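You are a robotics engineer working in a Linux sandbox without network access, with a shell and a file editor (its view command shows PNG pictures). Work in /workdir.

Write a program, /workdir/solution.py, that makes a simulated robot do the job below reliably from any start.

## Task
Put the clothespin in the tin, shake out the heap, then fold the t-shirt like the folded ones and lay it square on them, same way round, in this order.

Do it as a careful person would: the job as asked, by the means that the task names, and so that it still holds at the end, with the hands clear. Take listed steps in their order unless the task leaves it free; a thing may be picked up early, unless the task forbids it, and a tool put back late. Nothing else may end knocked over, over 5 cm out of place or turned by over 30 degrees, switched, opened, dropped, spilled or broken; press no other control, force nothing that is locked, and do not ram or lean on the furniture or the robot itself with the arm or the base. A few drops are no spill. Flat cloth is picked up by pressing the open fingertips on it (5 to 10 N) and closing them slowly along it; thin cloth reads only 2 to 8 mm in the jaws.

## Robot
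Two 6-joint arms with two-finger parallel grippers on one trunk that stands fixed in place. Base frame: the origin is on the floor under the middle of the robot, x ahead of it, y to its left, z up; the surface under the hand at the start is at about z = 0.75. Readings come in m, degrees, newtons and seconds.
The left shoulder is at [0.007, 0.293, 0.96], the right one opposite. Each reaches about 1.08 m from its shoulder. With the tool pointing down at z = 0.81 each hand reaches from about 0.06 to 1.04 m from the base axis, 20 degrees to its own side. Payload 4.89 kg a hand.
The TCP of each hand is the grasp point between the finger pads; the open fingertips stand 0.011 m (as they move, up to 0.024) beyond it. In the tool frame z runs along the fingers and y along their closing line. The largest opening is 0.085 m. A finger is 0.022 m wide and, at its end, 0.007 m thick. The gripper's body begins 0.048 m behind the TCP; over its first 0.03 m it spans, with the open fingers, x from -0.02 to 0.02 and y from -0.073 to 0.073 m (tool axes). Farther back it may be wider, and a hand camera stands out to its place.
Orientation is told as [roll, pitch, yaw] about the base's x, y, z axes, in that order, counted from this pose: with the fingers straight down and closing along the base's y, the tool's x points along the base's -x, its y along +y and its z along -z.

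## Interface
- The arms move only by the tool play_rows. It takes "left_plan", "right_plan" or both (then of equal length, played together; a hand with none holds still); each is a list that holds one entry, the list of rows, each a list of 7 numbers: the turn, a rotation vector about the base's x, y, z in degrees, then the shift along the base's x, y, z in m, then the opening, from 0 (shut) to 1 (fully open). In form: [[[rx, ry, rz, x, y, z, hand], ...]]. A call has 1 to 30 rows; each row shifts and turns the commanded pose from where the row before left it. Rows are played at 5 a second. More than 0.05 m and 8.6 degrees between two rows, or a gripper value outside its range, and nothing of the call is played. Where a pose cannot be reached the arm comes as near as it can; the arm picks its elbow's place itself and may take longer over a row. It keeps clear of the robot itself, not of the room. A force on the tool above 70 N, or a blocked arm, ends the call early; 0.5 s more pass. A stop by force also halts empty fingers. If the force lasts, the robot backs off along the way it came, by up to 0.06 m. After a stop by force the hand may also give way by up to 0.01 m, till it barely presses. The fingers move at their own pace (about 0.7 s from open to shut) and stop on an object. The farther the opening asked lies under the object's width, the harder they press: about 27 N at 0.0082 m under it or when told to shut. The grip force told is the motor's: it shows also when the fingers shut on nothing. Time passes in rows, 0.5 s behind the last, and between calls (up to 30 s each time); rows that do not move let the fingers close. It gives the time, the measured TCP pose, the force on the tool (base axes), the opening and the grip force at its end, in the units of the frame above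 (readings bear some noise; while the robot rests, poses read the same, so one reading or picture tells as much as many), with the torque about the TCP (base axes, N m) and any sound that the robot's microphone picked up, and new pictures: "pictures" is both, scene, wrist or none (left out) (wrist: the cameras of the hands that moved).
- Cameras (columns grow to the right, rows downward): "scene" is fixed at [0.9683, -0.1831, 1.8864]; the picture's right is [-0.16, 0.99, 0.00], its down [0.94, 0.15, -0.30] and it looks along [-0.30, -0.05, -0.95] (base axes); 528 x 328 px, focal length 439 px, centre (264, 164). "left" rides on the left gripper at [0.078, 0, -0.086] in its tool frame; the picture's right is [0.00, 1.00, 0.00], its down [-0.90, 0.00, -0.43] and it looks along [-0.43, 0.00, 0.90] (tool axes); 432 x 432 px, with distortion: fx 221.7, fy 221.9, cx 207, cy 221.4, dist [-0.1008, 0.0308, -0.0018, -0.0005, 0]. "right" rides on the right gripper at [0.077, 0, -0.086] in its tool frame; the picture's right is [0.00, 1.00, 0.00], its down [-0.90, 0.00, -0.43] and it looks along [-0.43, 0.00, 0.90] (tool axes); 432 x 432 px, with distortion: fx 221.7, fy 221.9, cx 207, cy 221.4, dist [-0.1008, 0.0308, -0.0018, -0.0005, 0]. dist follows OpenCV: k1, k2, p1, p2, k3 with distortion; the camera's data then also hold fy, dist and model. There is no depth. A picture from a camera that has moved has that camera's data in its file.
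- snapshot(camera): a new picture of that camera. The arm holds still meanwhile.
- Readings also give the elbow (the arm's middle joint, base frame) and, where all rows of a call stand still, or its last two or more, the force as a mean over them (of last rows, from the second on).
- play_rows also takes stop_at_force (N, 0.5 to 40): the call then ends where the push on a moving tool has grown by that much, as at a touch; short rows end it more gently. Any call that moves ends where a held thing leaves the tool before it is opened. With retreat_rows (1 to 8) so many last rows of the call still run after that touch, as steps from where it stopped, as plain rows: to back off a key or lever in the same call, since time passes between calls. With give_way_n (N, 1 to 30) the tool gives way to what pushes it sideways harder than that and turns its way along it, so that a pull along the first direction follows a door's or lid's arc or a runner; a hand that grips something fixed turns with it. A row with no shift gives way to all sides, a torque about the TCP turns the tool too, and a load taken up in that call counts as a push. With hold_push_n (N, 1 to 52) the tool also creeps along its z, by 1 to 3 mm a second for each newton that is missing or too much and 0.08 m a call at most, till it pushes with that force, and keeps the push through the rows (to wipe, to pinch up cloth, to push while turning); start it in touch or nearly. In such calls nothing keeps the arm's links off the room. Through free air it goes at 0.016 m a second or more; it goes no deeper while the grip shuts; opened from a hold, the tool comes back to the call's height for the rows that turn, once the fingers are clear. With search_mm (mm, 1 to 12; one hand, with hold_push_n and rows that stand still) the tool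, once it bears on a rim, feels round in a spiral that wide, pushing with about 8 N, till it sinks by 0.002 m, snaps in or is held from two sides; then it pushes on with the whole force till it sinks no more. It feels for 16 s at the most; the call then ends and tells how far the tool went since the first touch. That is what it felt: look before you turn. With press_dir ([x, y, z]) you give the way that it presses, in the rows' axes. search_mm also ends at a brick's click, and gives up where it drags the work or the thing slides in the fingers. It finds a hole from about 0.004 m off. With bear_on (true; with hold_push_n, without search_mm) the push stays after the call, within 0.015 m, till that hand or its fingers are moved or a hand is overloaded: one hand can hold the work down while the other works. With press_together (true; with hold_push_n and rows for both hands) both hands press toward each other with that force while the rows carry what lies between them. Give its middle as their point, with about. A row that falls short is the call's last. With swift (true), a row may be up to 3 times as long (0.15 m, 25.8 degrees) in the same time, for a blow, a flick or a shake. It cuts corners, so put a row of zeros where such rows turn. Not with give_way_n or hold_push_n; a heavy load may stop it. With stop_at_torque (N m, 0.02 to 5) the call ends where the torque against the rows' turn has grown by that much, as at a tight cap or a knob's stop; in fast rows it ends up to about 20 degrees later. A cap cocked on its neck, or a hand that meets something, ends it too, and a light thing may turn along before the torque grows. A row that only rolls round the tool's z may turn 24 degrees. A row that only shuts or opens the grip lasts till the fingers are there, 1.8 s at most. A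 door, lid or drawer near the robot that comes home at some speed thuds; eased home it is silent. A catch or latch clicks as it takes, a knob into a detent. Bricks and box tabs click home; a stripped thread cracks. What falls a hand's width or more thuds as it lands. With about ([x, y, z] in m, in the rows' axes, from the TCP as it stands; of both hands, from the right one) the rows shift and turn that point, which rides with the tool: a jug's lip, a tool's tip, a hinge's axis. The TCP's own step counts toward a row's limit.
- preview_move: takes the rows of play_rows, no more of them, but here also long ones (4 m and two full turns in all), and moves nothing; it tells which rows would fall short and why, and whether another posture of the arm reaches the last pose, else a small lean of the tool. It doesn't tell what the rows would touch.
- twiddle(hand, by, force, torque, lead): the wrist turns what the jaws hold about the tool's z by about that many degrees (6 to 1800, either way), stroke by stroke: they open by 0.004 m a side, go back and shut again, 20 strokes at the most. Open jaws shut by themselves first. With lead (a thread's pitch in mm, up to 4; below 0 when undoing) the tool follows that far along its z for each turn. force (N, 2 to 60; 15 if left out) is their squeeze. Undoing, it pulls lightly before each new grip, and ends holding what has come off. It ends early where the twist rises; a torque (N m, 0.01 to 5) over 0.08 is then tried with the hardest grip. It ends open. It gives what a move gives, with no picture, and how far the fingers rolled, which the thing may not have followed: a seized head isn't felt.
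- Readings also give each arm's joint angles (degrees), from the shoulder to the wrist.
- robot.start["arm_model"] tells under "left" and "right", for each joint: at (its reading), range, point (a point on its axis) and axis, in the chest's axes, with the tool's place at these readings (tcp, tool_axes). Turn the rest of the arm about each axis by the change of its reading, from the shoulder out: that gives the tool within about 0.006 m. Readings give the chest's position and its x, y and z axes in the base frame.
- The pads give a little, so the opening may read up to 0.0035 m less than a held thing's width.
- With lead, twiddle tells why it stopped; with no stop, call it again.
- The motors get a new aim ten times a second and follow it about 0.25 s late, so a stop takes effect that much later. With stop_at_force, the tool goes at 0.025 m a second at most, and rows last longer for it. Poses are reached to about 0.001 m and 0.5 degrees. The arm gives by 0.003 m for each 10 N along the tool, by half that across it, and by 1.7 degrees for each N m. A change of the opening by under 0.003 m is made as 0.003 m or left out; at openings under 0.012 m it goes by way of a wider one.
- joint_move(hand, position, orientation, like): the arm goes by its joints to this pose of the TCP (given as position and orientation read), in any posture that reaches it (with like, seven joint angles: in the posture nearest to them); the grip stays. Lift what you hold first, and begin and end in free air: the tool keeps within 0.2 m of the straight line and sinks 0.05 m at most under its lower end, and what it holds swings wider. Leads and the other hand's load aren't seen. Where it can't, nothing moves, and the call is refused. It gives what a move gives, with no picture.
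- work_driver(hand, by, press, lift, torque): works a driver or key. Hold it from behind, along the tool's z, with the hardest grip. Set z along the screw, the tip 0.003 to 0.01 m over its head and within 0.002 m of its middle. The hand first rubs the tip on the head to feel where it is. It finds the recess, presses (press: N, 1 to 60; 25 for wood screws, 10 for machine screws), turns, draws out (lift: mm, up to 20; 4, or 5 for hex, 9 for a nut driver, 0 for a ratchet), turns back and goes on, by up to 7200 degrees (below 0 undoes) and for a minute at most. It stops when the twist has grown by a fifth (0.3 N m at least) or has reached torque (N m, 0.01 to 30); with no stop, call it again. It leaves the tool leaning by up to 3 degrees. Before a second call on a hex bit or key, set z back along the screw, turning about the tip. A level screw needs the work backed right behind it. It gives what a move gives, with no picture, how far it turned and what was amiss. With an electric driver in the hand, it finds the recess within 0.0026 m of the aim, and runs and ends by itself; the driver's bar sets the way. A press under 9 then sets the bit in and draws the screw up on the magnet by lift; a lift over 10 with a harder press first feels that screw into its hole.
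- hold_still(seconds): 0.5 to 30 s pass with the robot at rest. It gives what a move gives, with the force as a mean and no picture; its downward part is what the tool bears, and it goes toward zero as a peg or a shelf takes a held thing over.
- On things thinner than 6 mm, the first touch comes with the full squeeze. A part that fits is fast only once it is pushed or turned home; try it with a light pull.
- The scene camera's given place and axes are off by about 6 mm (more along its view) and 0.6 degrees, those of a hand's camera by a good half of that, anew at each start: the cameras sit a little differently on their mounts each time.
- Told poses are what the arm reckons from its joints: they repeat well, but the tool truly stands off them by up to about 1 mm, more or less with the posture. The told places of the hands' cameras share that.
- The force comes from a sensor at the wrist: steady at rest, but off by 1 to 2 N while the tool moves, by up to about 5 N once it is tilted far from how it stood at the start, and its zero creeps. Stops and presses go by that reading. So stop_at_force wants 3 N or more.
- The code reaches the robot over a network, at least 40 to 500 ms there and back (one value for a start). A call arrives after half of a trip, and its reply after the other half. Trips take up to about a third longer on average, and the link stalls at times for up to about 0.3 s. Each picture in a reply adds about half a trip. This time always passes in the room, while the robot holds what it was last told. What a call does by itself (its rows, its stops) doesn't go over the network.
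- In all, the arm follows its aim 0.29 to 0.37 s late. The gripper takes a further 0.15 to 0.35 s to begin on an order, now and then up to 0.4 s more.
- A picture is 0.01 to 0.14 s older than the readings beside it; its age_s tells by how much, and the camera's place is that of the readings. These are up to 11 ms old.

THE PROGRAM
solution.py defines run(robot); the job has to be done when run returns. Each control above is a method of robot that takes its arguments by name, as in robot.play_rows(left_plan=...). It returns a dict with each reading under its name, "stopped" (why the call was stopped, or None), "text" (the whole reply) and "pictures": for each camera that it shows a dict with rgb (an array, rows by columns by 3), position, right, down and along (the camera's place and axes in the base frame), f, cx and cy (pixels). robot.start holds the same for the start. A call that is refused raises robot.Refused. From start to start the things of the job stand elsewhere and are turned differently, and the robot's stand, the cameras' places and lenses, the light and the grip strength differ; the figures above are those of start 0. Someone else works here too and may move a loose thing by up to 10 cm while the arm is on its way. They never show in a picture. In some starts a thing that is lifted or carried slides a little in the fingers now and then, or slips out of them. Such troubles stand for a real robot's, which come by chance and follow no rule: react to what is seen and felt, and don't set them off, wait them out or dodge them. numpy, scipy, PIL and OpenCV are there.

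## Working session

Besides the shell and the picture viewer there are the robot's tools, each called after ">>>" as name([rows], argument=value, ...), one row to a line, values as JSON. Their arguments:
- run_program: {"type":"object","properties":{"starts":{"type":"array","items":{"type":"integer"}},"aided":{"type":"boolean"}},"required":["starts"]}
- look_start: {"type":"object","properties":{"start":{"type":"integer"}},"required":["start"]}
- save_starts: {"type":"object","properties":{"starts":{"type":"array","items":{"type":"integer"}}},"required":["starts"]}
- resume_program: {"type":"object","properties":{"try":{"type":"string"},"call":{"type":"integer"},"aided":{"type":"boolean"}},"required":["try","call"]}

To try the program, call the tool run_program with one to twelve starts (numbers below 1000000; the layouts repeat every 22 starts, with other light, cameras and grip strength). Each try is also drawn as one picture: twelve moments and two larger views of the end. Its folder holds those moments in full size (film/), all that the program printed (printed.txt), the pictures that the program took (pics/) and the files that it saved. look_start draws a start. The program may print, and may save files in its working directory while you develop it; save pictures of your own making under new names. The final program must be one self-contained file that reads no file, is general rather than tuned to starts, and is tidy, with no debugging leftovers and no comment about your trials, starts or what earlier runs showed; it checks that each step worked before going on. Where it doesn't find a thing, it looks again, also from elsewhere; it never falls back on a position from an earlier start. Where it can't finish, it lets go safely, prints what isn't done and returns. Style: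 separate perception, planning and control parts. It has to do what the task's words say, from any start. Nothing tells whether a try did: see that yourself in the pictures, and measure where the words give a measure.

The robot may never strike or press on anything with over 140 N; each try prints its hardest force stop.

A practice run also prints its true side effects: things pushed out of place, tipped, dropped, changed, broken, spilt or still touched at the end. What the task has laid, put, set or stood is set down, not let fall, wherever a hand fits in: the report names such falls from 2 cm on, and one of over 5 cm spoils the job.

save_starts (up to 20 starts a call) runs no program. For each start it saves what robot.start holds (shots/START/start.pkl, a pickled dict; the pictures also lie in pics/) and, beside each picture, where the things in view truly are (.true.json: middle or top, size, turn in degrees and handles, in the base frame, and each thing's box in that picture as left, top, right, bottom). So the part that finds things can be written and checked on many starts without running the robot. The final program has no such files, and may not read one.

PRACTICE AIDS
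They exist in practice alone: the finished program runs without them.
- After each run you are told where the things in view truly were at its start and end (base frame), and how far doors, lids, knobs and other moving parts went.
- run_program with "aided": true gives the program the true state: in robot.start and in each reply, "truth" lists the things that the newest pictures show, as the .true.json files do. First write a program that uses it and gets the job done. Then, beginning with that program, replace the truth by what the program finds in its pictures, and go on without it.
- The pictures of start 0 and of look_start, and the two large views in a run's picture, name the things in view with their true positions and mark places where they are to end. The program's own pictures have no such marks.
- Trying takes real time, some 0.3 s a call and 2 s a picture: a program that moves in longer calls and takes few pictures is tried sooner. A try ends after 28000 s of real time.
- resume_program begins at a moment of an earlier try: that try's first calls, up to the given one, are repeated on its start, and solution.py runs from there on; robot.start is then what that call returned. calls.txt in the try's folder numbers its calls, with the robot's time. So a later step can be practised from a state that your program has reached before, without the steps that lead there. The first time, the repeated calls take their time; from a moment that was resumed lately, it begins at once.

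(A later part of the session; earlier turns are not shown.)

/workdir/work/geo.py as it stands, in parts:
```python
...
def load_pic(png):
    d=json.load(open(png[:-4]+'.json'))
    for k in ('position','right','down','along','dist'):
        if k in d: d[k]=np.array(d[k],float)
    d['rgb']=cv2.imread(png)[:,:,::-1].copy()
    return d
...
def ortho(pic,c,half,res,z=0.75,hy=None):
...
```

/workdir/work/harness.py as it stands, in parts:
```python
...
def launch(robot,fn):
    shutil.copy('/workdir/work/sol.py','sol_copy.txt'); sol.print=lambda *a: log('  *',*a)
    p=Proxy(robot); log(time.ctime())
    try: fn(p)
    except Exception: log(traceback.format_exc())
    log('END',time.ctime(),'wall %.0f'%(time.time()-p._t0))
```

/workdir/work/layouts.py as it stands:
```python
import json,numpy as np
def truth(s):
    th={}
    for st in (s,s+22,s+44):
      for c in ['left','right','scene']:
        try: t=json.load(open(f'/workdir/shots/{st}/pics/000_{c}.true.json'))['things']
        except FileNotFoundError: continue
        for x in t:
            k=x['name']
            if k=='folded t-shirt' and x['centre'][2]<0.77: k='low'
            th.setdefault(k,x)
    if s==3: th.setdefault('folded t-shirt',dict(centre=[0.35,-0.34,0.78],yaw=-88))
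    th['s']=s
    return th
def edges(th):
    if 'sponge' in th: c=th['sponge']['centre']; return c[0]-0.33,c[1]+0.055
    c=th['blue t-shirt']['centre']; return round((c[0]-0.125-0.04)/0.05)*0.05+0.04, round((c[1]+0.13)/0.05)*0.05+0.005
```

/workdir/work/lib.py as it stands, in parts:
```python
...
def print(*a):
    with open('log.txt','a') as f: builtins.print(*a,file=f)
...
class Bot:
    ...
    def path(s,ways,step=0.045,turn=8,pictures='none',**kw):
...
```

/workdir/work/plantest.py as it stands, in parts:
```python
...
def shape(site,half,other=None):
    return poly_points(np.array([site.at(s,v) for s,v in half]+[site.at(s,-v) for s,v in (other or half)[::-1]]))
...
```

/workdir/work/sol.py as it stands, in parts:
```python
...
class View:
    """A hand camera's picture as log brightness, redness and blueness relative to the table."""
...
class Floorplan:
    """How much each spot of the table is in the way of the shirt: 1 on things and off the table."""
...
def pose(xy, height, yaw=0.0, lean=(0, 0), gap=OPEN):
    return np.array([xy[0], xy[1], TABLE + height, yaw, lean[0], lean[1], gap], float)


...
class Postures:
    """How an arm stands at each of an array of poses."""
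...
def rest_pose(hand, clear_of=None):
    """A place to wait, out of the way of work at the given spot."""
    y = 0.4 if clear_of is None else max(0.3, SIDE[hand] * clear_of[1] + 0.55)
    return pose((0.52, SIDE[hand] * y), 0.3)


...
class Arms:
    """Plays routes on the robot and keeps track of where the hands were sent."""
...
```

```bash
cd /workdir && cat runs/014_start121/log.txt | cut -c1-260 | tail -60; ls runs/014_start121
```

```text
#59 preview w0.7 every row is in reach
#60 113.8 w3 n9 travel<pinch<move_cloth L [0.938, 0.18, 0.854] [0, -10, 5] F[0.0, 0.5, 0.2] o0.0452 R [0.636, 0.114, 0.852] [0, 0, 5] F[-0.5, -0.3, 0.0] o0.0428 
#61 snapshot {'camera': 'right'} view<pinch<move_cloth
#62 snapshot {'camera': 'left'} view<pinch<move_cloth
#63 116.1 w7 n4 pinch<move_cloth<fold L [0.937, 0.18, 0.776] [0, -10, 5] F[-0.9, 1.0, 6.9] o0.0452 R [0.636, 0.112, 0.774] [0, 0, 5] F[-1.1, -0.1, 5.0] o0.0428 
      T blue t-shirt [[0.637, -0.2, 0.757], [0.61, 0.117, 0.755], [0.91, 0.148, 0.751], [0.935, -0.182, 0.758]] neck [1.041, -0.002, 0.753] open 0.94 top 0.773 box [[1.007, -0.171, 0.757], [0.969, 0.169, 0.757], [0.61, 0.117, 0.755], [0.637, -0.2, 0.757]]
#64 117.5 w12 n3 pinch<move_cloth<fold L [0.939, 0.159, 0.779] [0, -10, 5] F[0.0, 1.8, 4.5] o0.0023 R [0.638, 0.092, 0.776] [0, 0, 5] F[-0.7, 1.0, 4.9] o0.0029 
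      T blue t-shirt [[0.634, -0.198, 0.757], [0.618, 0.099, 0.763], [0.911, 0.149, 0.751], [0.935, -0.182, 0.758]] neck [1.04, -0.001, 0.752] open 0.91 top 0.776 box [[1.007, -0.171, 0.757], [0.979, 0.161, 0.754], [0.615, 0.098, 0.772], [0.634, -0.198, 0.757]
#65 120.6 w26 n11 carry<move_cloth<fold L [0.947, -0.001, 0.788] [4, -24, 4] F[-1.2, 1.4, 0.9] o0.0023 R [0.645, 0.001, 0.787] [30, 0, 5] F[-0.8, -1.6, -1.0] o0.0029 
      T blue t-shirt [[0.635, -0.198, 0.757], [0.626, 0.015, 0.782], [0.927, 0.021, 0.769], [0.935, -0.182, 0.758]] neck [1.04, -0.001, 0.753] open 0.72 top 0.788 box [[1.007, -0.171, 0.757], [1.031, 0.077, 0.755], [0.608, 0.041, 0.752], [0.635, -0.198, 0.757]
#66 122.6 w10 n5 release<move_cloth<fold L [0.948, -0.029, 0.866] [1, -27, 5] F[-1.2, 1.4, -0.5] o0.0304 R [0.648, -0.028, 0.866] [30, 0, 5] F[-1.1, -1.3, -1.1] o0.0300 
      T blue t-shirt [[0.635, -0.198, 0.757], [0.621, -0.014, 0.766], [0.926, 0.022, 0.771], [0.935, -0.182, 0.758]] neck [1.04, -0.001, 0.753] open 0.72 top 0.782 box [[1.007, -0.171, 0.757], [1.031, 0.077, 0.755], [0.608, 0.041, 0.752], [0.635, -0.198, 0.757
#67 125.9 w4 n9 travel<look<look L [0.52, 0.527, 1.06] [0, 0, 0] F[-0.3, 0.1, 0.4] o0.0852 R [0.796, -0.076, 1.194] [7, -6, 0] F[-0.5, -0.6, -0.1] o0.0852 
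#68 snapshot {'camera': 'right'} view<look<look<locate
#69 preview w0.7 every row is in reach
#70 129.7 w3 n9 travel<pinch<move_cloth L [0.661, -0.186, 0.853] [0, 0, -175] F[-0.8, 0.2, 0.4] o0.0428 R [0.928, -0.221, 0.851] [0, 0, 5] F[-0.3, -0.4, -0.1] o0.0449 
#71 snapshot {'camera': 'left'} view<pinch<move_cloth
#72 snapshot {'camera': 'right'} view<pinch<move_cloth
#73 131.9 w5 n4 pinch<move_cloth<fold L [0.661, -0.185, 0.774] [0, 0, -175] F[-0.6, 0.8, 5.1] o0.0432 R [0.93, -0.222, 0.774] [0, 0, 5] F[-0.2, -0.1, 4.5] o0.0449 
      T blue t-shirt [[0.635, -0.198, 0.757], [0.621, -0.014, 0.766], [0.926, 0.022, 0.771], [0.934, -0.182, 0.751]] neck [1.04, -0.001, 0.752] open 0.72 top 0.782 box [[1.005, -0.173, 0.757], [1.031, 0.077, 0.755], [0.608, 0.041, 0.752], [0.635, -0.198, 0.757
#74 133.4 w13 n3 pinch<move_cloth<fold L [0.66, -0.164, 0.776] [0, 0, -175] F[0.1, -1.9, 5.1] o0.0029 R [0.927, -0.2, 0.776] [0, 0, 5] F[-0.2, -2.0, 4.4] o0.0023 
      T blue t-shirt [[0.633, -0.177, 0.759], [0.621, -0.016, 0.766], [0.926, 0.022, 0.771], [0.932, -0.18, 0.751]] neck [1.039, -0.003, 0.752] open 0.69 top 0.782 box [[1.004, -0.175, 0.757], [1.031, 0.076, 0.755], [0.607, 0.038, 0.752], [0.633, -0.177, 0.759
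#75 136.8 w31 n12 carry<move_cloth<fold L [0.652, -0.081, 0.786] [30, 0, -175] F[-1.0, 0.3, -0.4] o0.0029 R [0.904, -0.005, 0.789] [-18, -15, 7] F[0.2, -1.1, 1.4] o0.0023 
      T blue t-shirt [[0.625, -0.101, 0.776], [0.621, -0.016, 0.766], [0.927, 0.024, 0.771], [0.917, -0.043, 0.765]] neck [1.039, -0.003, 0.752] open 0.5 top 0.784 box [[1.034, -0.09, 0.753], [1.031, 0.076, 0.755], [0.607, 0.039, 0.752], [0.621, -0.12, 0.755]]
#76 138.4 w11 n6 release<move_cloth<fold L [0.649, -0.051, 0.821] [30, 0, -175] F[-1.2, 0.5, -0.7] o0.0296 R [0.902, 0.006, 0.796] [-17, -16, 8] F[0.2, -1.3, 0.8] o0.0304 
      > right hand out of reach, approached as far as the arm can: row 4 (row 4: the arm would meet the other arm; short by 0.031 m and 2.0 degrees)
      T blue t-shirt [[0.624, -0.07, 0.771], [0.621, -0.016, 0.766], [0.932, 0.039, 0.773], [0.916, -0.043, 0.765]] neck [1.039, -0.003, 0.752] open 0.51 top 0.784 box [[1.034, -0.09, 0.754], [1.031, 0.076, 0.755], [0.607, 0.039, 0.752], [0.628, -0.127, 0.762]
#77 140.4 w7 n18 travel<look<look L [0.649, -0.051, 0.829] [30, 0, -175] F[-0.8, 0.6, -0.5] o0.0296 R [0.902, 0.005, 0.858] [-16, -17, 7] F[0.8, -0.7, 0.5] o0.0304 
      > left hand out of reach, approached as far as the arm can: row 1 (row 1: the arm would meet the other arm; short by 0.042 m and 0.0 degrees)
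      T blue t-shirt [[0.624, -0.07, 0.771], [0.621, -0.016, 0.766], [0.932, 0.037, 0.773], [0.916, -0.043, 0.765]] neck [1.039, -0.003, 0.752] open 0.51 top 0.784 box [[1.034, -0.09, 0.754], [1.031, 0.076, 0.755], [0.607, 0.039, 0.752], [0.628, -0.127, 0.762]
#78 142.5 w2 n17 travel<look<look L [0.649, -0.051, 0.894] [30, 0, -175] F[-1.2, 0.7, -1.0] o0.0852 R [0.902, 0.005, 0.909] [-15, -19, 8] F[0.1, -1.6, 0.6] o0.0852 
      > left hand out of reach, approached as far as the arm can: row 1 (row 1: the arm would meet the other arm; short by 0.014 m and 0.0 degrees)
Traceback (most recent call last):
  File "/workdir/work/harness.py", line 38, in launch
    try: fn(p)
         ~~^^^
  File "/workdir/work/sol.py", line 1058, in run
    job.stack(job.fold())
              ~~~~~~~~^^
  File "/workdir/work/sol.py", line 1031, in fold
    points, _ = self.see_shirt(level=0.008)
                ~~~~~~~~~~~~~~^^^^^^^^^^^^^
  File "/workdir/work/sol.py", line 928, in see_shirt
    points, view = self.locate("the t-shirt", lambda *where: find_shirt(*where, level), height,
                   ~~~~~~~~~~~^^^^^^^^^^^^^^^^^^^^^^^^^^^^^^^^^^^^^^^^^^^^^^^^^^^^^^^^^^^^^^^^^
  File "/workdir/work/sol.py", line 916, in locate
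    view = self.look(spot, height + rise)
  File "/workdir/work/sol.py", line 924, in look
    self.views.append(self.arms.look(spot, height))
                      ~~~~~~~~~~~~~~^^^^^^^^^^^^^^
  File "/workdir/work/sol.py", line 819, in look
    self.travel({hand: goal, OTHER[hand]: rest_pose(OTHER[hand], target)})
    ~~~~~~~~~~~^^^^^^^^^^^^^^^^^^^^^^^^^^^^^^^^^^^^^^^^^^^^^^^^^^^^^^^^^^^
  File "/workdir/work/sol.py", line 800, in travel
    raise Trouble("the hands cannot get there")
sol.Trouble: the hands cannot get there

END Fri Dec 25 17:03:58 2026 wall 623
calls.txt
film
film.png
log.txt
pics
printed.txt
sol_copy.txt
solution.py
```

```bash
cd /workdir && for s in 113 118 121; do grep -n "survey" runs/014_start$s/log.txt | cut -c1-200 | tail -3; ls runs/014_start$s/pics | tr '\n' ' ' | cut -c1-900; echo; done; cat work/geo.py | head -40; cat work/clutter.py
```

```text
52:#42 snapshot {'camera': 'right'} view<look<look<survey
000_left.json 000_left.png 000_right.json 000_right.png 000_scene.json 000_scene.png 002_left.json 002_left.png 005_right.json 005_right.png 007_left.json 007_left.png 010_right.json 010_right.png 012_left.json 012_left.png 015_right.json 015_right.png 017_right.json 017_right.png 020_right.json 020_right.png 033_right.json 033_right.png 035_right.json 035_right.png 038_left.json 038_left.png 040_right.json 040_right.png 043_left.json 043_left.png 045_right.json 045_right.png 047_left.json 047_left.png 050_left.json 050_left.png 052_right.json 052_right.png 055_left.json 055_left.png 063_left.json 063_left.png 064_right.json 064_right.png 077_right.json 077_right.png 081_left.json 081_left.png 082_right.json 082_right.png 095_right.json 095_right.png 099_left.json 099_left.png 100_right.json 100_right.png 107_right.json 107_right.png 111_right.json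 111_right.png 112_left.json 112_left.pn

38:#28 snapshot {'camera': 'right'} view<look<look<survey
000_left.json 000_left.png 000_right.json 000_right.png 000_scene.json 000_scene.png 002_left.json 002_left.png 005_right.json 005_right.png 007_right.json 007_right.png 010_right.json 010_right.png 023_right.json 023_right.png 025_left.json 025_left.png 028_right.json 028_right.png 030_right.json 030_right.png 032_left.json 032_left.png 035_right.json 035_right.png 038_left.json 038_left.png 041_left.json 041_left.png 043_right.json 043_right.png 057_right.json 057_right.png 060_left.json 060_left.png 061_right.json 061_right.png 075_right.json 075_right.png 079_left.json 079_left.png 080_right.json 080_right.png 087_right.json 087_right.png 091_left.json 091_left.png 092_right.json 092_right.png 100_right.json 100_right.png 103_left.json 103_left.png 104_right.json 104_right.png 115_right.json 115_right.png 118_right.json 118_right.png 121_right.json 121_right.png 129_right.json 129_ri

37:#28 snapshot {'camera': 'right'} view<look<look<survey
000_left.json 000_left.png 000_right.json 000_right.png 000_scene.json 000_scene.png 002_left.json 002_left.png 004_right.json 004_right.png 007_right.json 007_right.png 010_right.json 010_right.png 012_right.json 012_right.png 025_right.json 025_right.png 027_right.json 027_right.png 030_left.json 030_left.png 032_left.json 032_left.png 035_right.json 035_right.png 037_left.json 037_left.png 041_left.json 041_left.png 042_right.json 042_right.png 056_right.json 056_right.png 060_left.json 060_left.png 061_right.json 061_right.png 075_right.json 075_right.png 078_right.json 078_right.png 079_left.json 079_left.png 087_right.json 087_right.png 091_left.json 091_left.png 092_right.json 092_right.png 

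import numpy as np, cv2, json, pickle
def load_pic(png):
    d=json.load(open(png[:-4]+'.json'))
    for k in ('position','right','down','along','dist'):
        if k in d: d[k]=np.array(d[k],float)
    d['rgb']=cv2.imread(png)[:,:,::-1].copy()
    return d
def project(pic,P):
    P=np.asarray(P,float)
    d=P-pic['position']
    z=d@pic['along']; z=np.where(z<1e-3,1e-3,z)
    x=d@pic['right']/z; y=d@pic['down']/z
    if pic.get('dist') is not None:
        k1,k2,p1,p2,k3=pic['dist']; r2=x*x+y*y
        s=1+k1*r2+k2*r2*r2+k3*r2**3
        x,y=x*s+2*p1*x*y+p2*(r2+2*x*x), y*s+p1*(r2+2*y*y)+2*p2*x*y
    return np.stack([pic['cx']+pic['f']*x,pic['cy']+pic.get('fy',pic['f'])*y],-1)
def ortho(pic,c,half,res,z=0.75,hy=None):
    "top view: up = +x, left = +y"
    hy=hy or half
    xs=c[0]+half-np.arange(int(2*half/res))*res
    ys=c[1]+hy-np.arange(int(2*hy/res))*res
    X,Y=np.meshgrid(xs,ys,indexing='ij')
    uv=project(pic,np.stack([X,Y,np.full_like(X,z)],-1)).astype(np.float32)
    return cv2.remap(pic['rgb'],uv[...,0],uv[...,1],cv2.INTER_CUBIC)
import sys; sys.path.insert(0,'/workdir/work')
from layouts import *
import glob,cv2,json
def outline(t):
    if 'corners' in t: return np.array(t['corners'])[:,:2]
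    if 'size' in t:
        c=np.array(t.get('centre',t.get('top')))[:2]; a=np.radians(t['yaw']); u=np.array([np.cos(a),np.sin(a)]); v=np.array([-u[1],u[0]])
        l,w=t['size'][0]/2,t['size'][1]/2
        return np.array([c+u*l+v*w,c+u*l-v*w,c-u*l-v*w,c-u*l+v*w])
def things(s):
    out={}
    for st in (s,s+22,s+44):
        for f in glob.glob(f'/workdir/shots/{st}/pics/*.true.json'):
            for t in json.load(open(f))['things']:
                o=outline(t)
                if o is not None: out[(t['name'],tuple(np.round(o.mean(0),2)))]=o
    return out
if __name__=='__main__':
    im=np.full((560,900,3),255,np.uint8); k=700
    for s in range(22):
        xe,ye=edges(truth(s))
        for (n,_),o in things(s).items():
            col={'blue t-shirt':(255,0,0),'folded t-shirt':(200,100,255),'tin':(0,0,255),'clothespin':(0,150,200),'rose stem':(0,150,0),'paper offcut':(0,0,0)}.get(n,(120,120,120))
            if n=='peg tin': continue
            p=np.stack([40-(o[:,1]-ye)*k,540-(o[:,0]-xe)*k],1).astype(np.int32)
            cv2.polylines(im,[p],True,col)
    for v in np.arange(0,1.25,0.1):
        cv2.putText(im,'%.1f'%-v,(int(40+v*k)-12,555),0,0.4,(0,0,0)); cv2.putText(im,'%.1f'%v,(2,int(540-v*k)+4),0,0.4,(0,0,0))
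    cv2.imwrite('/workdir/work/o.png',im)
```

```bash
cd /workdir && cat > work/fp.py <<'E'
import sys; sys.path.insert(0,'/workdir/work')
from geo import *; import sol; from sol import *
rows=[]
for f in sys.argv[1:]:
    p=load_pic(f); v=View(p,0.085); al=p['along']; c=(p['position']+al*(0.75-p['position'][2])/al[2])[:2]
    F=Floorplan(v,c)
    im=ortho(p,c,0.65,0.0025)[:,:,::-1]
    cr=cv2.resize((F.crowding[::-1,::-1]*255).astype(np.uint8),im.shape[:2],interpolation=cv2.INTER_NEAREST)
    ov=im.copy(); ov[...,2]=np.maximum(ov[...,2],cr); ov[...,:2]=(ov[...,:2]*(1-cr[...,None]/400)).astype(np.uint8)
    rows.append(np.vstack([im,ov])); print(c)
cv2.imwrite('/workdir/work/o.png',np.hstack(rows))
E
python3 work/fp.py runs/014_start113/pics/045_right.png runs/014_start118/pics/030_right.png runs/014_start121/pics/030_left.png; grep -n "survey" runs/014_start121/log.txt | cut -c1-200; sed -n 1,45p runs/014_start121/calls.txt | cut -c1-100
```

```text
[ 0.58677746 -0.30115828]
[ 0.68245858 -0.51587641]
[ 0.78913866 -0.00200758]
37:#28 snapshot {'camera': 'right'} view<look<look<survey
1 1.9 s play_rows
2 2.1 s snapshot
3 5.0 s play_rows
4 5.1 s snapshot
5 7.1 s play_rows
6 7.3 s snapshot
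7 10.2 s play_rows
8 10.3 s snapshot
9 13.5 s play_rows
10 13.7 s snapshot
11 15.1 s play_rows
12 16.9 s play_rows
13 18.7 s play_rows
14 22.0 s play_rows
15 23.0 s play_rows
16 24.5 s play_rows
17 25.9 s play_rows
18 27.2 s play_rows
19 29.7 s play_rows
20 29.9 s snapshot
21 31.6 s play_rows
22 31.9 s snapshot
23 34.7 s play_rows
24 34.9 s snapshot
25 37.7 s play_rows
26 37.9 s snapshot
27 40.7 s play_rows
28 40.9 s snapshot
29 43.8 s play_rows
30 44.0 s snapshot
31 44.9 s preview_move
32 48.4 s play_rows
33 48.6 s snapshot
34 48.9 s snapshot
35 50.7 s play_rows
36 53.1 s play_rows
37 57.7 s play_rows
38 63.0 s play_rows
39 64.0 s play_rows
40 66.5 s play_rows
41 70.5 s play_rows
42 72.5 s play_rows
43 76.2 s play_rows
44 76.3 s snapshot
45 77.6 s preview_move
```

View /workdir/work/o.png

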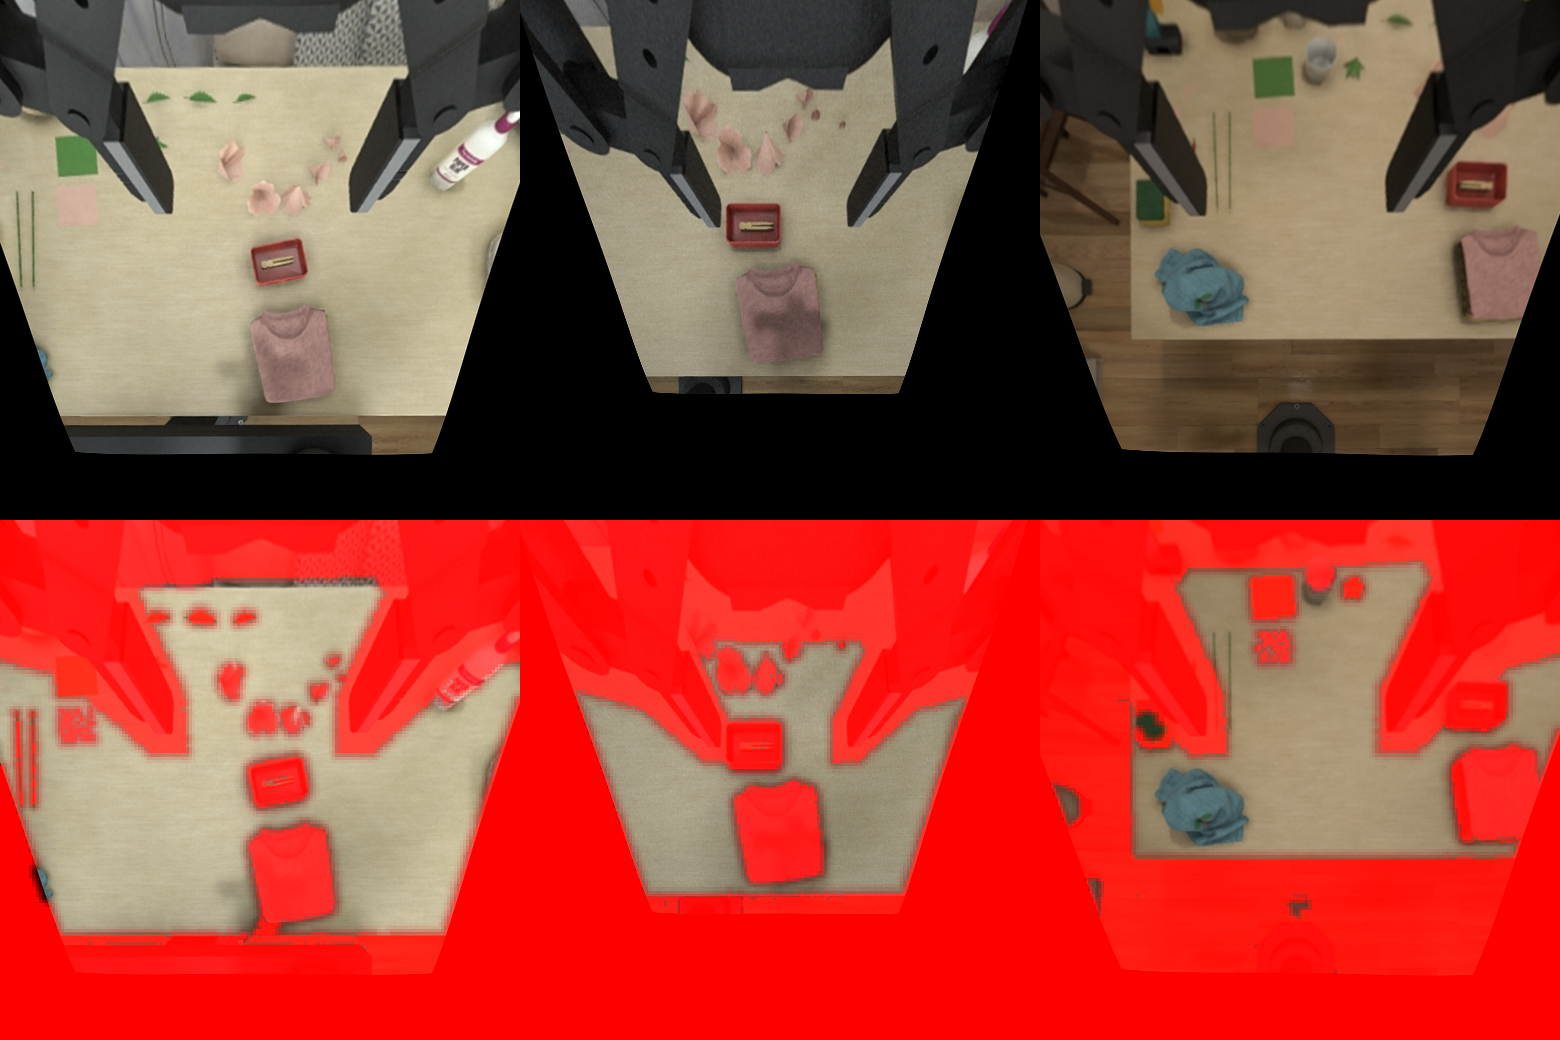

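```bash
cd /workdir && cat > work/probe.py <<'E'
import sol, numpy as np, re, pickle
from sol import *
def run(robot):
    arms=Arms(robot); out=[]
    for y in (0.2,0.1,0.03,-0.08):
      for yaw in (0,-60,-120,-180,60):
        for lean in (0,25,-20):
            a=pose((0.42,y),0.03,yaw,(lean,0),0); b=a.copy(); b[0]=0.06
            far=pose((0.5,-0.75),0.3)
            R=arms.rows({'left':[rest_pose('left'),a,b],'right':[far]*3},1.0,150)[1]
            t=robot._r.preview_move(**{h+'_plan':[r.tolist()] for h,r in R.items()})['text']
            out.append((a,len(R['left']),t))
    pickle.dump(out,open('/workdir/work/probe.pkl','wb'))
E
cat > solution.py <<'E'
import sys; sys.path.insert(0,'/workdir/work')
import harness, probe
def run(robot): harness.launch(robot, probe.run)
E
```

```text
(no output)
```

>>> run_program(starts=[3], aided=true)

```text
start 3: the program ran to its end; ended at 13 s after 60 calls; force stops 0; side effects: none; picture: runs/032_start3/film.png
truly, at the start (base frame, m): clothespin middle [0.339, -0.027, 0.758], turned -178.0 degrees; peg tin top [0.568, -0.342, 0.754], turned -79.0 degrees; blue t-shirt middle [0.319, 0.332, 0.782], its own corners (two of the hem, then the upper outer ends) [[0.346, 0.257, 0.751], [0.318, 0.325, 0.751], [0.4, 0.407, 0.751], [0.261, 0.258, 0.751]], the middle of its top edge [0.317, 0.419, 0.755], 21% lying open; sponge middle [0.52, 0.45, 0.766]; wide three-petal cone middle [0.732, -0.304, 0.768], its own corners [[0.697, -0.27, 0.766], [0.704, -0.343, 0.759], [0.723, -0.343, 0.78], [0.758, -0.298, 0.753]], 49% lying open; tin middle [0.568, -0.342, 0.767], turned -79.0 degrees; flattened three-petal cone middle [0.809, -0.214, 0.762], its own corners [[0.801, -0.193, 0.751], [0.774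, -0.242, 0.75], [0.86, -0.258, 0.755], [0.805, -0.192, 0.753]], 62% lying open; pencil middle [0.6, 0.36, 0.754], turned -2.0 degrees; paper offcut middle [0.651, 0.433, 0.75], its own corners [[0.631, 0.44, 0.75], [0.647, 0.403, 0.75], [0.65, 0.402, 0.75], [0.67, 0.458, 0.75]], 100% lying open; paper calyx middle [0.86, -0.04, 0.766], its own corners [[0.838, -0.019, 0.75], [0.834, -0.054, 0.75], [0.865, -0.07, 0.75], [0.873, -0.013, 0.75]], 100% lying open; paper square middle [0.72, 0.16, 0.751], its own corners [[0.667, 0.206, 0.75], [0.674, 0.107, 0.751], [0.773, 0.113, 0.75], [0.766, 0.213, 0.751]], 100% lying open; glue dish middle [0.86, 0.045, 0.768], turned -90.0 degrees; rose stem middle [0.63, 0.305, 0.752], turned 2.0 degrees; narrow three-petal cone middle [0.729, -0.386, 0.777], its own corners [[0.703, -0.357, 0.752], [0.717, -0.424, 0.752], [0.754, -0.414, 0.752], [0.759, -0.359, 0.751]], 67% lying open; rose stem middle [0.63, 0.27, 0.752], turned 0.0 degrees; paper offcut middle [0.757, 0.412, 0.75], its own corners [[0.727, 0.401, 0.75], [0.729, 0.398, 0.75], [0.77, 0.396, 0.75], [0.773, 0.439, 0.75]], 100% lying open
truly, at the end (base frame, m): clothespin middle [0.339, -0.027, 0.758], turned -178.0 degrees; peg tin top [0.568, -0.342, 0.754], turned -79.0 degrees; blue t-shirt middle [0.319, 0.332, 0.782], its own corners (two of the hem, then the upper outer ends) [[0.346, 0.257, 0.751], [0.318, 0.325, 0.751], [0.4, 0.407, 0.751], [0.261, 0.258, 0.751]], the middle of its top edge [0.317, 0.419, 0.755], 21% lying open; sponge middle [0.52, 0.45, 0.766]; wide three-petal cone middle [0.732, -0.304, 0.768], its own corners [[0.697, -0.27, 0.766], [0.704, -0.343, 0.759], [0.723, -0.343, 0.78], [0.758, -0.298, 0.753]], 49% lying open; tin middle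 [0.568, -0.342, 0.767], turned -79.0 degrees; flattened three-petal cone middle [0.809, -0.214, 0.762], its own corners [[0.801, -0.193, 0.751], [0.774, -0.242, 0.75], [0.86, -0.258, 0.755], [0.805, -0.192, 0.753]], 62% lying open; pencil middle [0.6, 0.36, 0.754], turned -2.0 degrees; paper offcut middle [0.651, 0.433, 0.75], its own corners [[0.631, 0.44, 0.75], [0.647, 0.403, 0.75], [0.65, 0.402, 0.75], [0.67, 0.458, 0.75]], 100% lying open; paper calyx middle [0.86, -0.04, 0.766], its own corners [[0.838, -0.019, 0.75], [0.834, -0.054, 0.75], [0.865, -0.07, 0.75], [0.873, -0.013, 0.75]], 100% lying open; paper square middle [0.72, 0.16, 0.751], its own corners [[0.667, 0.206, 0.75], [0.674, 0.107, 0.751], [0.773, 0.113, 0.75], [0.766, 0.213, 0.751]], 100% lying open; glue dish middle [0.86, 0.045, 0.768], turned -90.0 degrees; rose stem middle [0.63, 0.305, 0.752], turned 2.0 degrees; narrow three-petal cone middle [0.729, -0.386, 0.777], its own corners [[0.703, -0.357, 0.752], [0.717, -0.424, 0.752], [0.754, -0.414, 0.752], [0.759, -0.359, 0.751]], 67% lying open; rose stem middle [0.63, 0.27, 0.752], turned 0.0 degrees; paper offcut middle [0.757, 0.412, 0.75], its own corners [[0.727, 0.401, 0.75], [0.729, 0.398, 0.75], [0.77, 0.396, 0.75], [0.773, 0.439, 0.75]], 100% lying open
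```

```bash
cd /workdir && cat > work/t8.py <<'E'
import sys; sys.path.insert(0,'/workdir/work')
import pickle,re,numpy as np
from sol import *
np.set_printoptions(suppress=True,precision=3,linewidth=200)
D=pickle.load(open('work/probe.pkl','rb')); print(D[0][2]); 
for a,n,t in D:
    m=re.findall(r'row (\d+): ([^;]*); short by ([\d.]+) m and ([\d.]+)',t)
    if not m: print(a,t[:200]); continue
    k,why,d,deg=m[-1]; b=a.copy(); b[0]=0.06+float(d)
    P=Postures('left',b[None]); c,r=P.balls; c=c[0]; 
    i=np.argsort(c[14:,0]-r[14:]+10*(abs(c[14:,1])>0.3))[0]+14
    print(a[[1,3,4]],len(m),why[:34],'x %.3f'%b[0],deg,'ball',i,c[i],'front %.3f'%(c[i,0]-r[i]),P.fits[0])
E
python3 work/t8.py
```

```text
left hand would fall short: row 3 (row 3: the arm would meet the robot's body; short by 0.143 m and 0.0 degrees; no clear posture reaches the last pose from here)
[0.2 0.  0. ] 1 the arm would meet the robot's bod x 0.203 0.0 ball 24 [0.114 0.244 1.046] front 0.064 False
[ 0.2  0.  25. ] 1 the arm would meet the robot's bod x 0.343 0.0 ball 24 [0.146 0.236 0.982] front 0.096 False
[  0.2   0.  -20. ] 1 the arm would meet the robot's bod x 0.171 0.0 ball 33 [0.141 0.2   0.917] front 0.111 True
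[  0.2 -60.    0. ] 1 the arm would meet the robot's bod x 0.215 0.0 ball 24 [0.125 0.242 1.046] front 0.075 False
[  0.2 -60.   25. ] 1 the arm would meet the robot's bod x 0.341 0.0 ball 24 [0.145 0.237 0.982] front 0.095 False
[  0.2 -60.  -20. ] 1 the arm would meet the robot's bod x 0.130 0.0 ball 24 [0.135 0.239 1.061] front 0.085 False
[   0.2 -120.     0. ] 1 the arm would meet the robot's bod x 0.215 0.0 ball 24 [0.125 0.242 1.046] front 0.075 False
[   0.2 -120.    25. ] 1 the arm would meet the robot's bod x 0.341 0.0 ball 24 [0.145 0.237 0.982] front 0.095 False
[   0.2 -120.   -20. ] 1 the arm would meet the robot's bod x 0.130 0.0 ball 24 [0.135 0.239 1.061] front 0.085 False
[   0.2 -180.     0. ] 1 the arm would meet the robot's bod x 0.203 0.0 ball 24 [0.114 0.244 1.046] front 0.064 False
[   0.2 -180.    25. ] 1 the arm would meet the robot's bod x 0.343 0.0 ball 24 [0.146 0.236 0.982] front 0.096 False
[   0.2 -180.   -20. ] 1 the arm would meet the robot's bod x 0.171 0.0 ball 24 [0.174 0.233 1.062] front 0.124 True
[ 0.2 60.   0. ] 1 the arm would meet the robot's bod x 0.215 0.0 ball 24 [0.125 0.242 1.046] front 0.075 False
[ 0.2 60.  25. ] 1 the arm would meet the robot's bod x 0.343 0.0 ball 24 [0.146 0.236 0.982] front 0.096 False
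[  0.2  60.  -20. ] 1 the arm would meet the robot's bod x 0.130 0.0 ball 24 [0.135 0.239 1.061] front 0.085 False
[0.1 0.  0. ] 1 the arm would meet the robot's bod x 0.175 0.0 ball 24 [0.107 0.173 1.046] front 0.057 True
[ 0.1  0.  25. ] 1 the arm would meet the robot's bod x 0.185 0.0 ball 25 [0.028 0.187 1.   ] front -0.022 True
[  0.1   0.  -20. ] 1 the arm would meet the robot's bod x 0.171 0.0 ball 33 [0.141 0.1   0.917] front 0.111 True
[  0.1 -60.    0. ] 1 the arm would meet the robot's bod x 0.215 0.0 ball 24 [0.141 0.167 1.046] front 0.091 True
[  0.1 -60.   25. ] 1 the arm would meet the robot's bod x 0.232 0.0 ball 24 [0.065 0.179 0.995] front 0.015 True
[  0.1 -60.  -20. ] 1 the arm would meet the robot's bod x 0.130 0.0 ball 34 [0.119 0.08  0.852] front 0.094 True
[   0.1 -120.     0. ] 1 the arm would meet the robot's bod x 0.215 0.0 ball 24 [0.141 0.167 1.046] front 0.091 True
[   0.1 -120.    25. ] 1 the arm would meet the robot's bod x 0.232 0.0 ball 24 [0.065 0.179 0.995] front 0.015 True
[   0.1 -120.   -20. ] 1 the arm would meet the robot's bod x 0.130 0.0 ball 34 [0.119 0.12  0.852] front 0.094 True
[   0.1 -180.     0. ] 1 the arm would meet the robot's bod x 0.175 0.0 ball 24 [0.107 0.173 1.046] front 0.057 True
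[   0.1 -180.    25. ] 1 the arm would meet the robot's bod x 0.185 0.0 ball 25 [0.028 0.187 1.   ] front -0.022 True
[   0.1 -180.   -20. ] 1 the arm would meet the robot's bod x 0.171 0.0 ball 24 [0.186 0.158 1.058] front 0.136 True
[ 0.1 60.   0. ] 1 the arm would meet the robot's bod x 0.215 0.0 ball 24 [0.141 0.167 1.046] front 0.091 True
[ 0.1 60.  25. ] 1 the arm would meet the robot's bod x 0.232 0.0 ball 24 [0.065 0.179 0.995] front 0.015 True
[  0.1  60.  -20. ] 1 the arm would meet the robot's bod x 0.130 0.0 ball 35 [0.119 0.12  0.852] front 0.094 True
[0.03 0.   0.  ] 1 the arm would meet the robot's bod x 0.175 0.0 ball 24 [0.117 0.111 1.046] front 0.067 True
[ 0.03  0.   25.  ] 1 the arm would meet the robot's bod x 0.185 0.0 ball 24 [0.036 0.121 1.004] front -0.014 True
[  0.03   0.   -20.  ] 1 the arm would meet the robot's bod x 0.171 0.0 ball 33 [0.141 0.03  0.917] front 0.111 True
[  0.03 -60.     0.  ] 1 the arm would meet the robot's bod x 0.215 0.0 ball 24 [0.151 0.106 1.046] front 0.101 True
[  0.03 -60.    25.  ] 1 the arm would meet the robot's bod x 0.232 0.0 ball 24 [0.073 0.115 0.999] front 0.023 True
[  0.03 -60.   -20.  ] 1 the arm would meet the robot's bod x 0.130 0.0 ball 34 [0.119 0.01  0.852] front 0.094 True
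[   0.03 -120.      0.  ] 1 the arm would meet the robot's bod x 0.215 0.0 ball 24 [0.151 0.106 1.046] front 0.101 True
[   0.03 -120.     25.  ] 1 the arm would meet the robot's bod x 0.232 0.0 ball 24 [0.073 0.115 0.999] front 0.023 True
[   0.03 -120.    -20.  ] 1 the arm would meet the robot's bod x 0.130 0.0 ball 34 [0.119 0.05  0.852] front 0.094 True
[   0.03 -180.      0.  ] 1 the arm would meet the robot's bod x 0.175 0.0 ball 24 [0.117 0.111 1.046] front 0.067 True
[   0.03 -180.     25.  ] 1 the arm would meet the robot's bod x 0.185 0.0 ball 24 [0.036 0.121 1.004] front -0.014 True
[   0.03 -180.    -20.  ] 1 the arm would meet the robot's bod x 0.171 0.0 ball 24 [0.194 0.098 1.055] front 0.144 True
[ 0.03 60.    0.  ] 1 the arm would meet the robot's bod x 0.215 0.0 ball 24 [0.151 0.106 1.046] front 0.101 True
[ 0.03 60.   25.  ] 1 the arm would meet the robot's bod x 0.232 0.0 ball 24 [0.073 0.115 0.999] front 0.023 True
[  0.03  60.   -20.  ] 1 the arm would meet the robot's bod x 0.130 0.0 ball 35 [0.119 0.05  0.852] front 0.094 True
[-0.08  0.    0.  ] 1 the arm would meet the robot's bod x 0.175 0.0 ball 33 [ 0.1   -0.08   0.899] front 0.070 True
[-0.08  0.   25.  ] 1 the arm would meet the robot's bod x 0.185 0.0 ball 24 [0.044 0.014 1.008] front -0.006 True
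[ -0.08   0.   -20.  ] 1 the arm would meet the robot's bod x 0.171 0.0 ball 14 [0.161 0.283 1.349] front 0.111 True
[ -0.08 -60.     0.  ] 1 the arm would meet the robot's bod x 0.215 0.0 ball 14 [0.146 0.283 1.353] front 0.096 True
[ -0.08 -60.    25.  ] 1 the arm would meet the robot's bod x 0.232 0.0 ball 24 [0.082 0.011 1.004] front 0.032 True
[ -0.08 -60.   -20.  ] 1 the arm would meet the robot's bod x 0.130 0.0 ball 34 [ 0.119 -0.1    0.852] front 0.094 True
[  -0.08 -120.      0.  ] 1 the arm would meet the robot's bod x 0.215 0.0 ball 14 [0.146 0.283 1.353] front 0.096 True
[  -0.08 -120.     25.  ] 1 the arm would meet the robot's bod x 0.232 0.0 ball 24 [0.082 0.011 1.004] front 0.032 True
[  -0.08 -120.    -20.  ] 1 the arm would meet the robot's bod x 0.130 0.0 ball 34 [ 0.119 -0.06   0.852] front 0.094 True
[  -0.08 -180.      0.  ] 1 the arm would meet the robot's bod x 0.175 0.0 ball 24 [0.128 0.008 1.046] front 0.078 True
[  -0.08 -180.     25.  ] 1 the arm would meet the robot's bod x 0.185 0.0 ball 24 [0.044 0.014 1.008] front -0.006 True
[  -0.08 -180.    -20.  ] 1 the arm would meet the robot's bod x 0.171 0.0 ball 14 [0.161 0.283 1.349] front 0.111 True
[-0.08 60.    0.  ] 1 the arm would meet the robot's bod x 0.215 0.0 ball 14 [0.146 0.283 1.353] front 0.096 True
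[-0.08 60.   25.  ] 1 the arm would meet the robot's bod x 0.232 0.0 ball 24 [0.082 0.011 1.004] front 0.032 True
[ -0.08  60.   -20.  ] 1 the arm would meet the robot's bod x 0.130 0.0 ball 35 [ 0.119 -0.06   0.852] front 0.094 True
```

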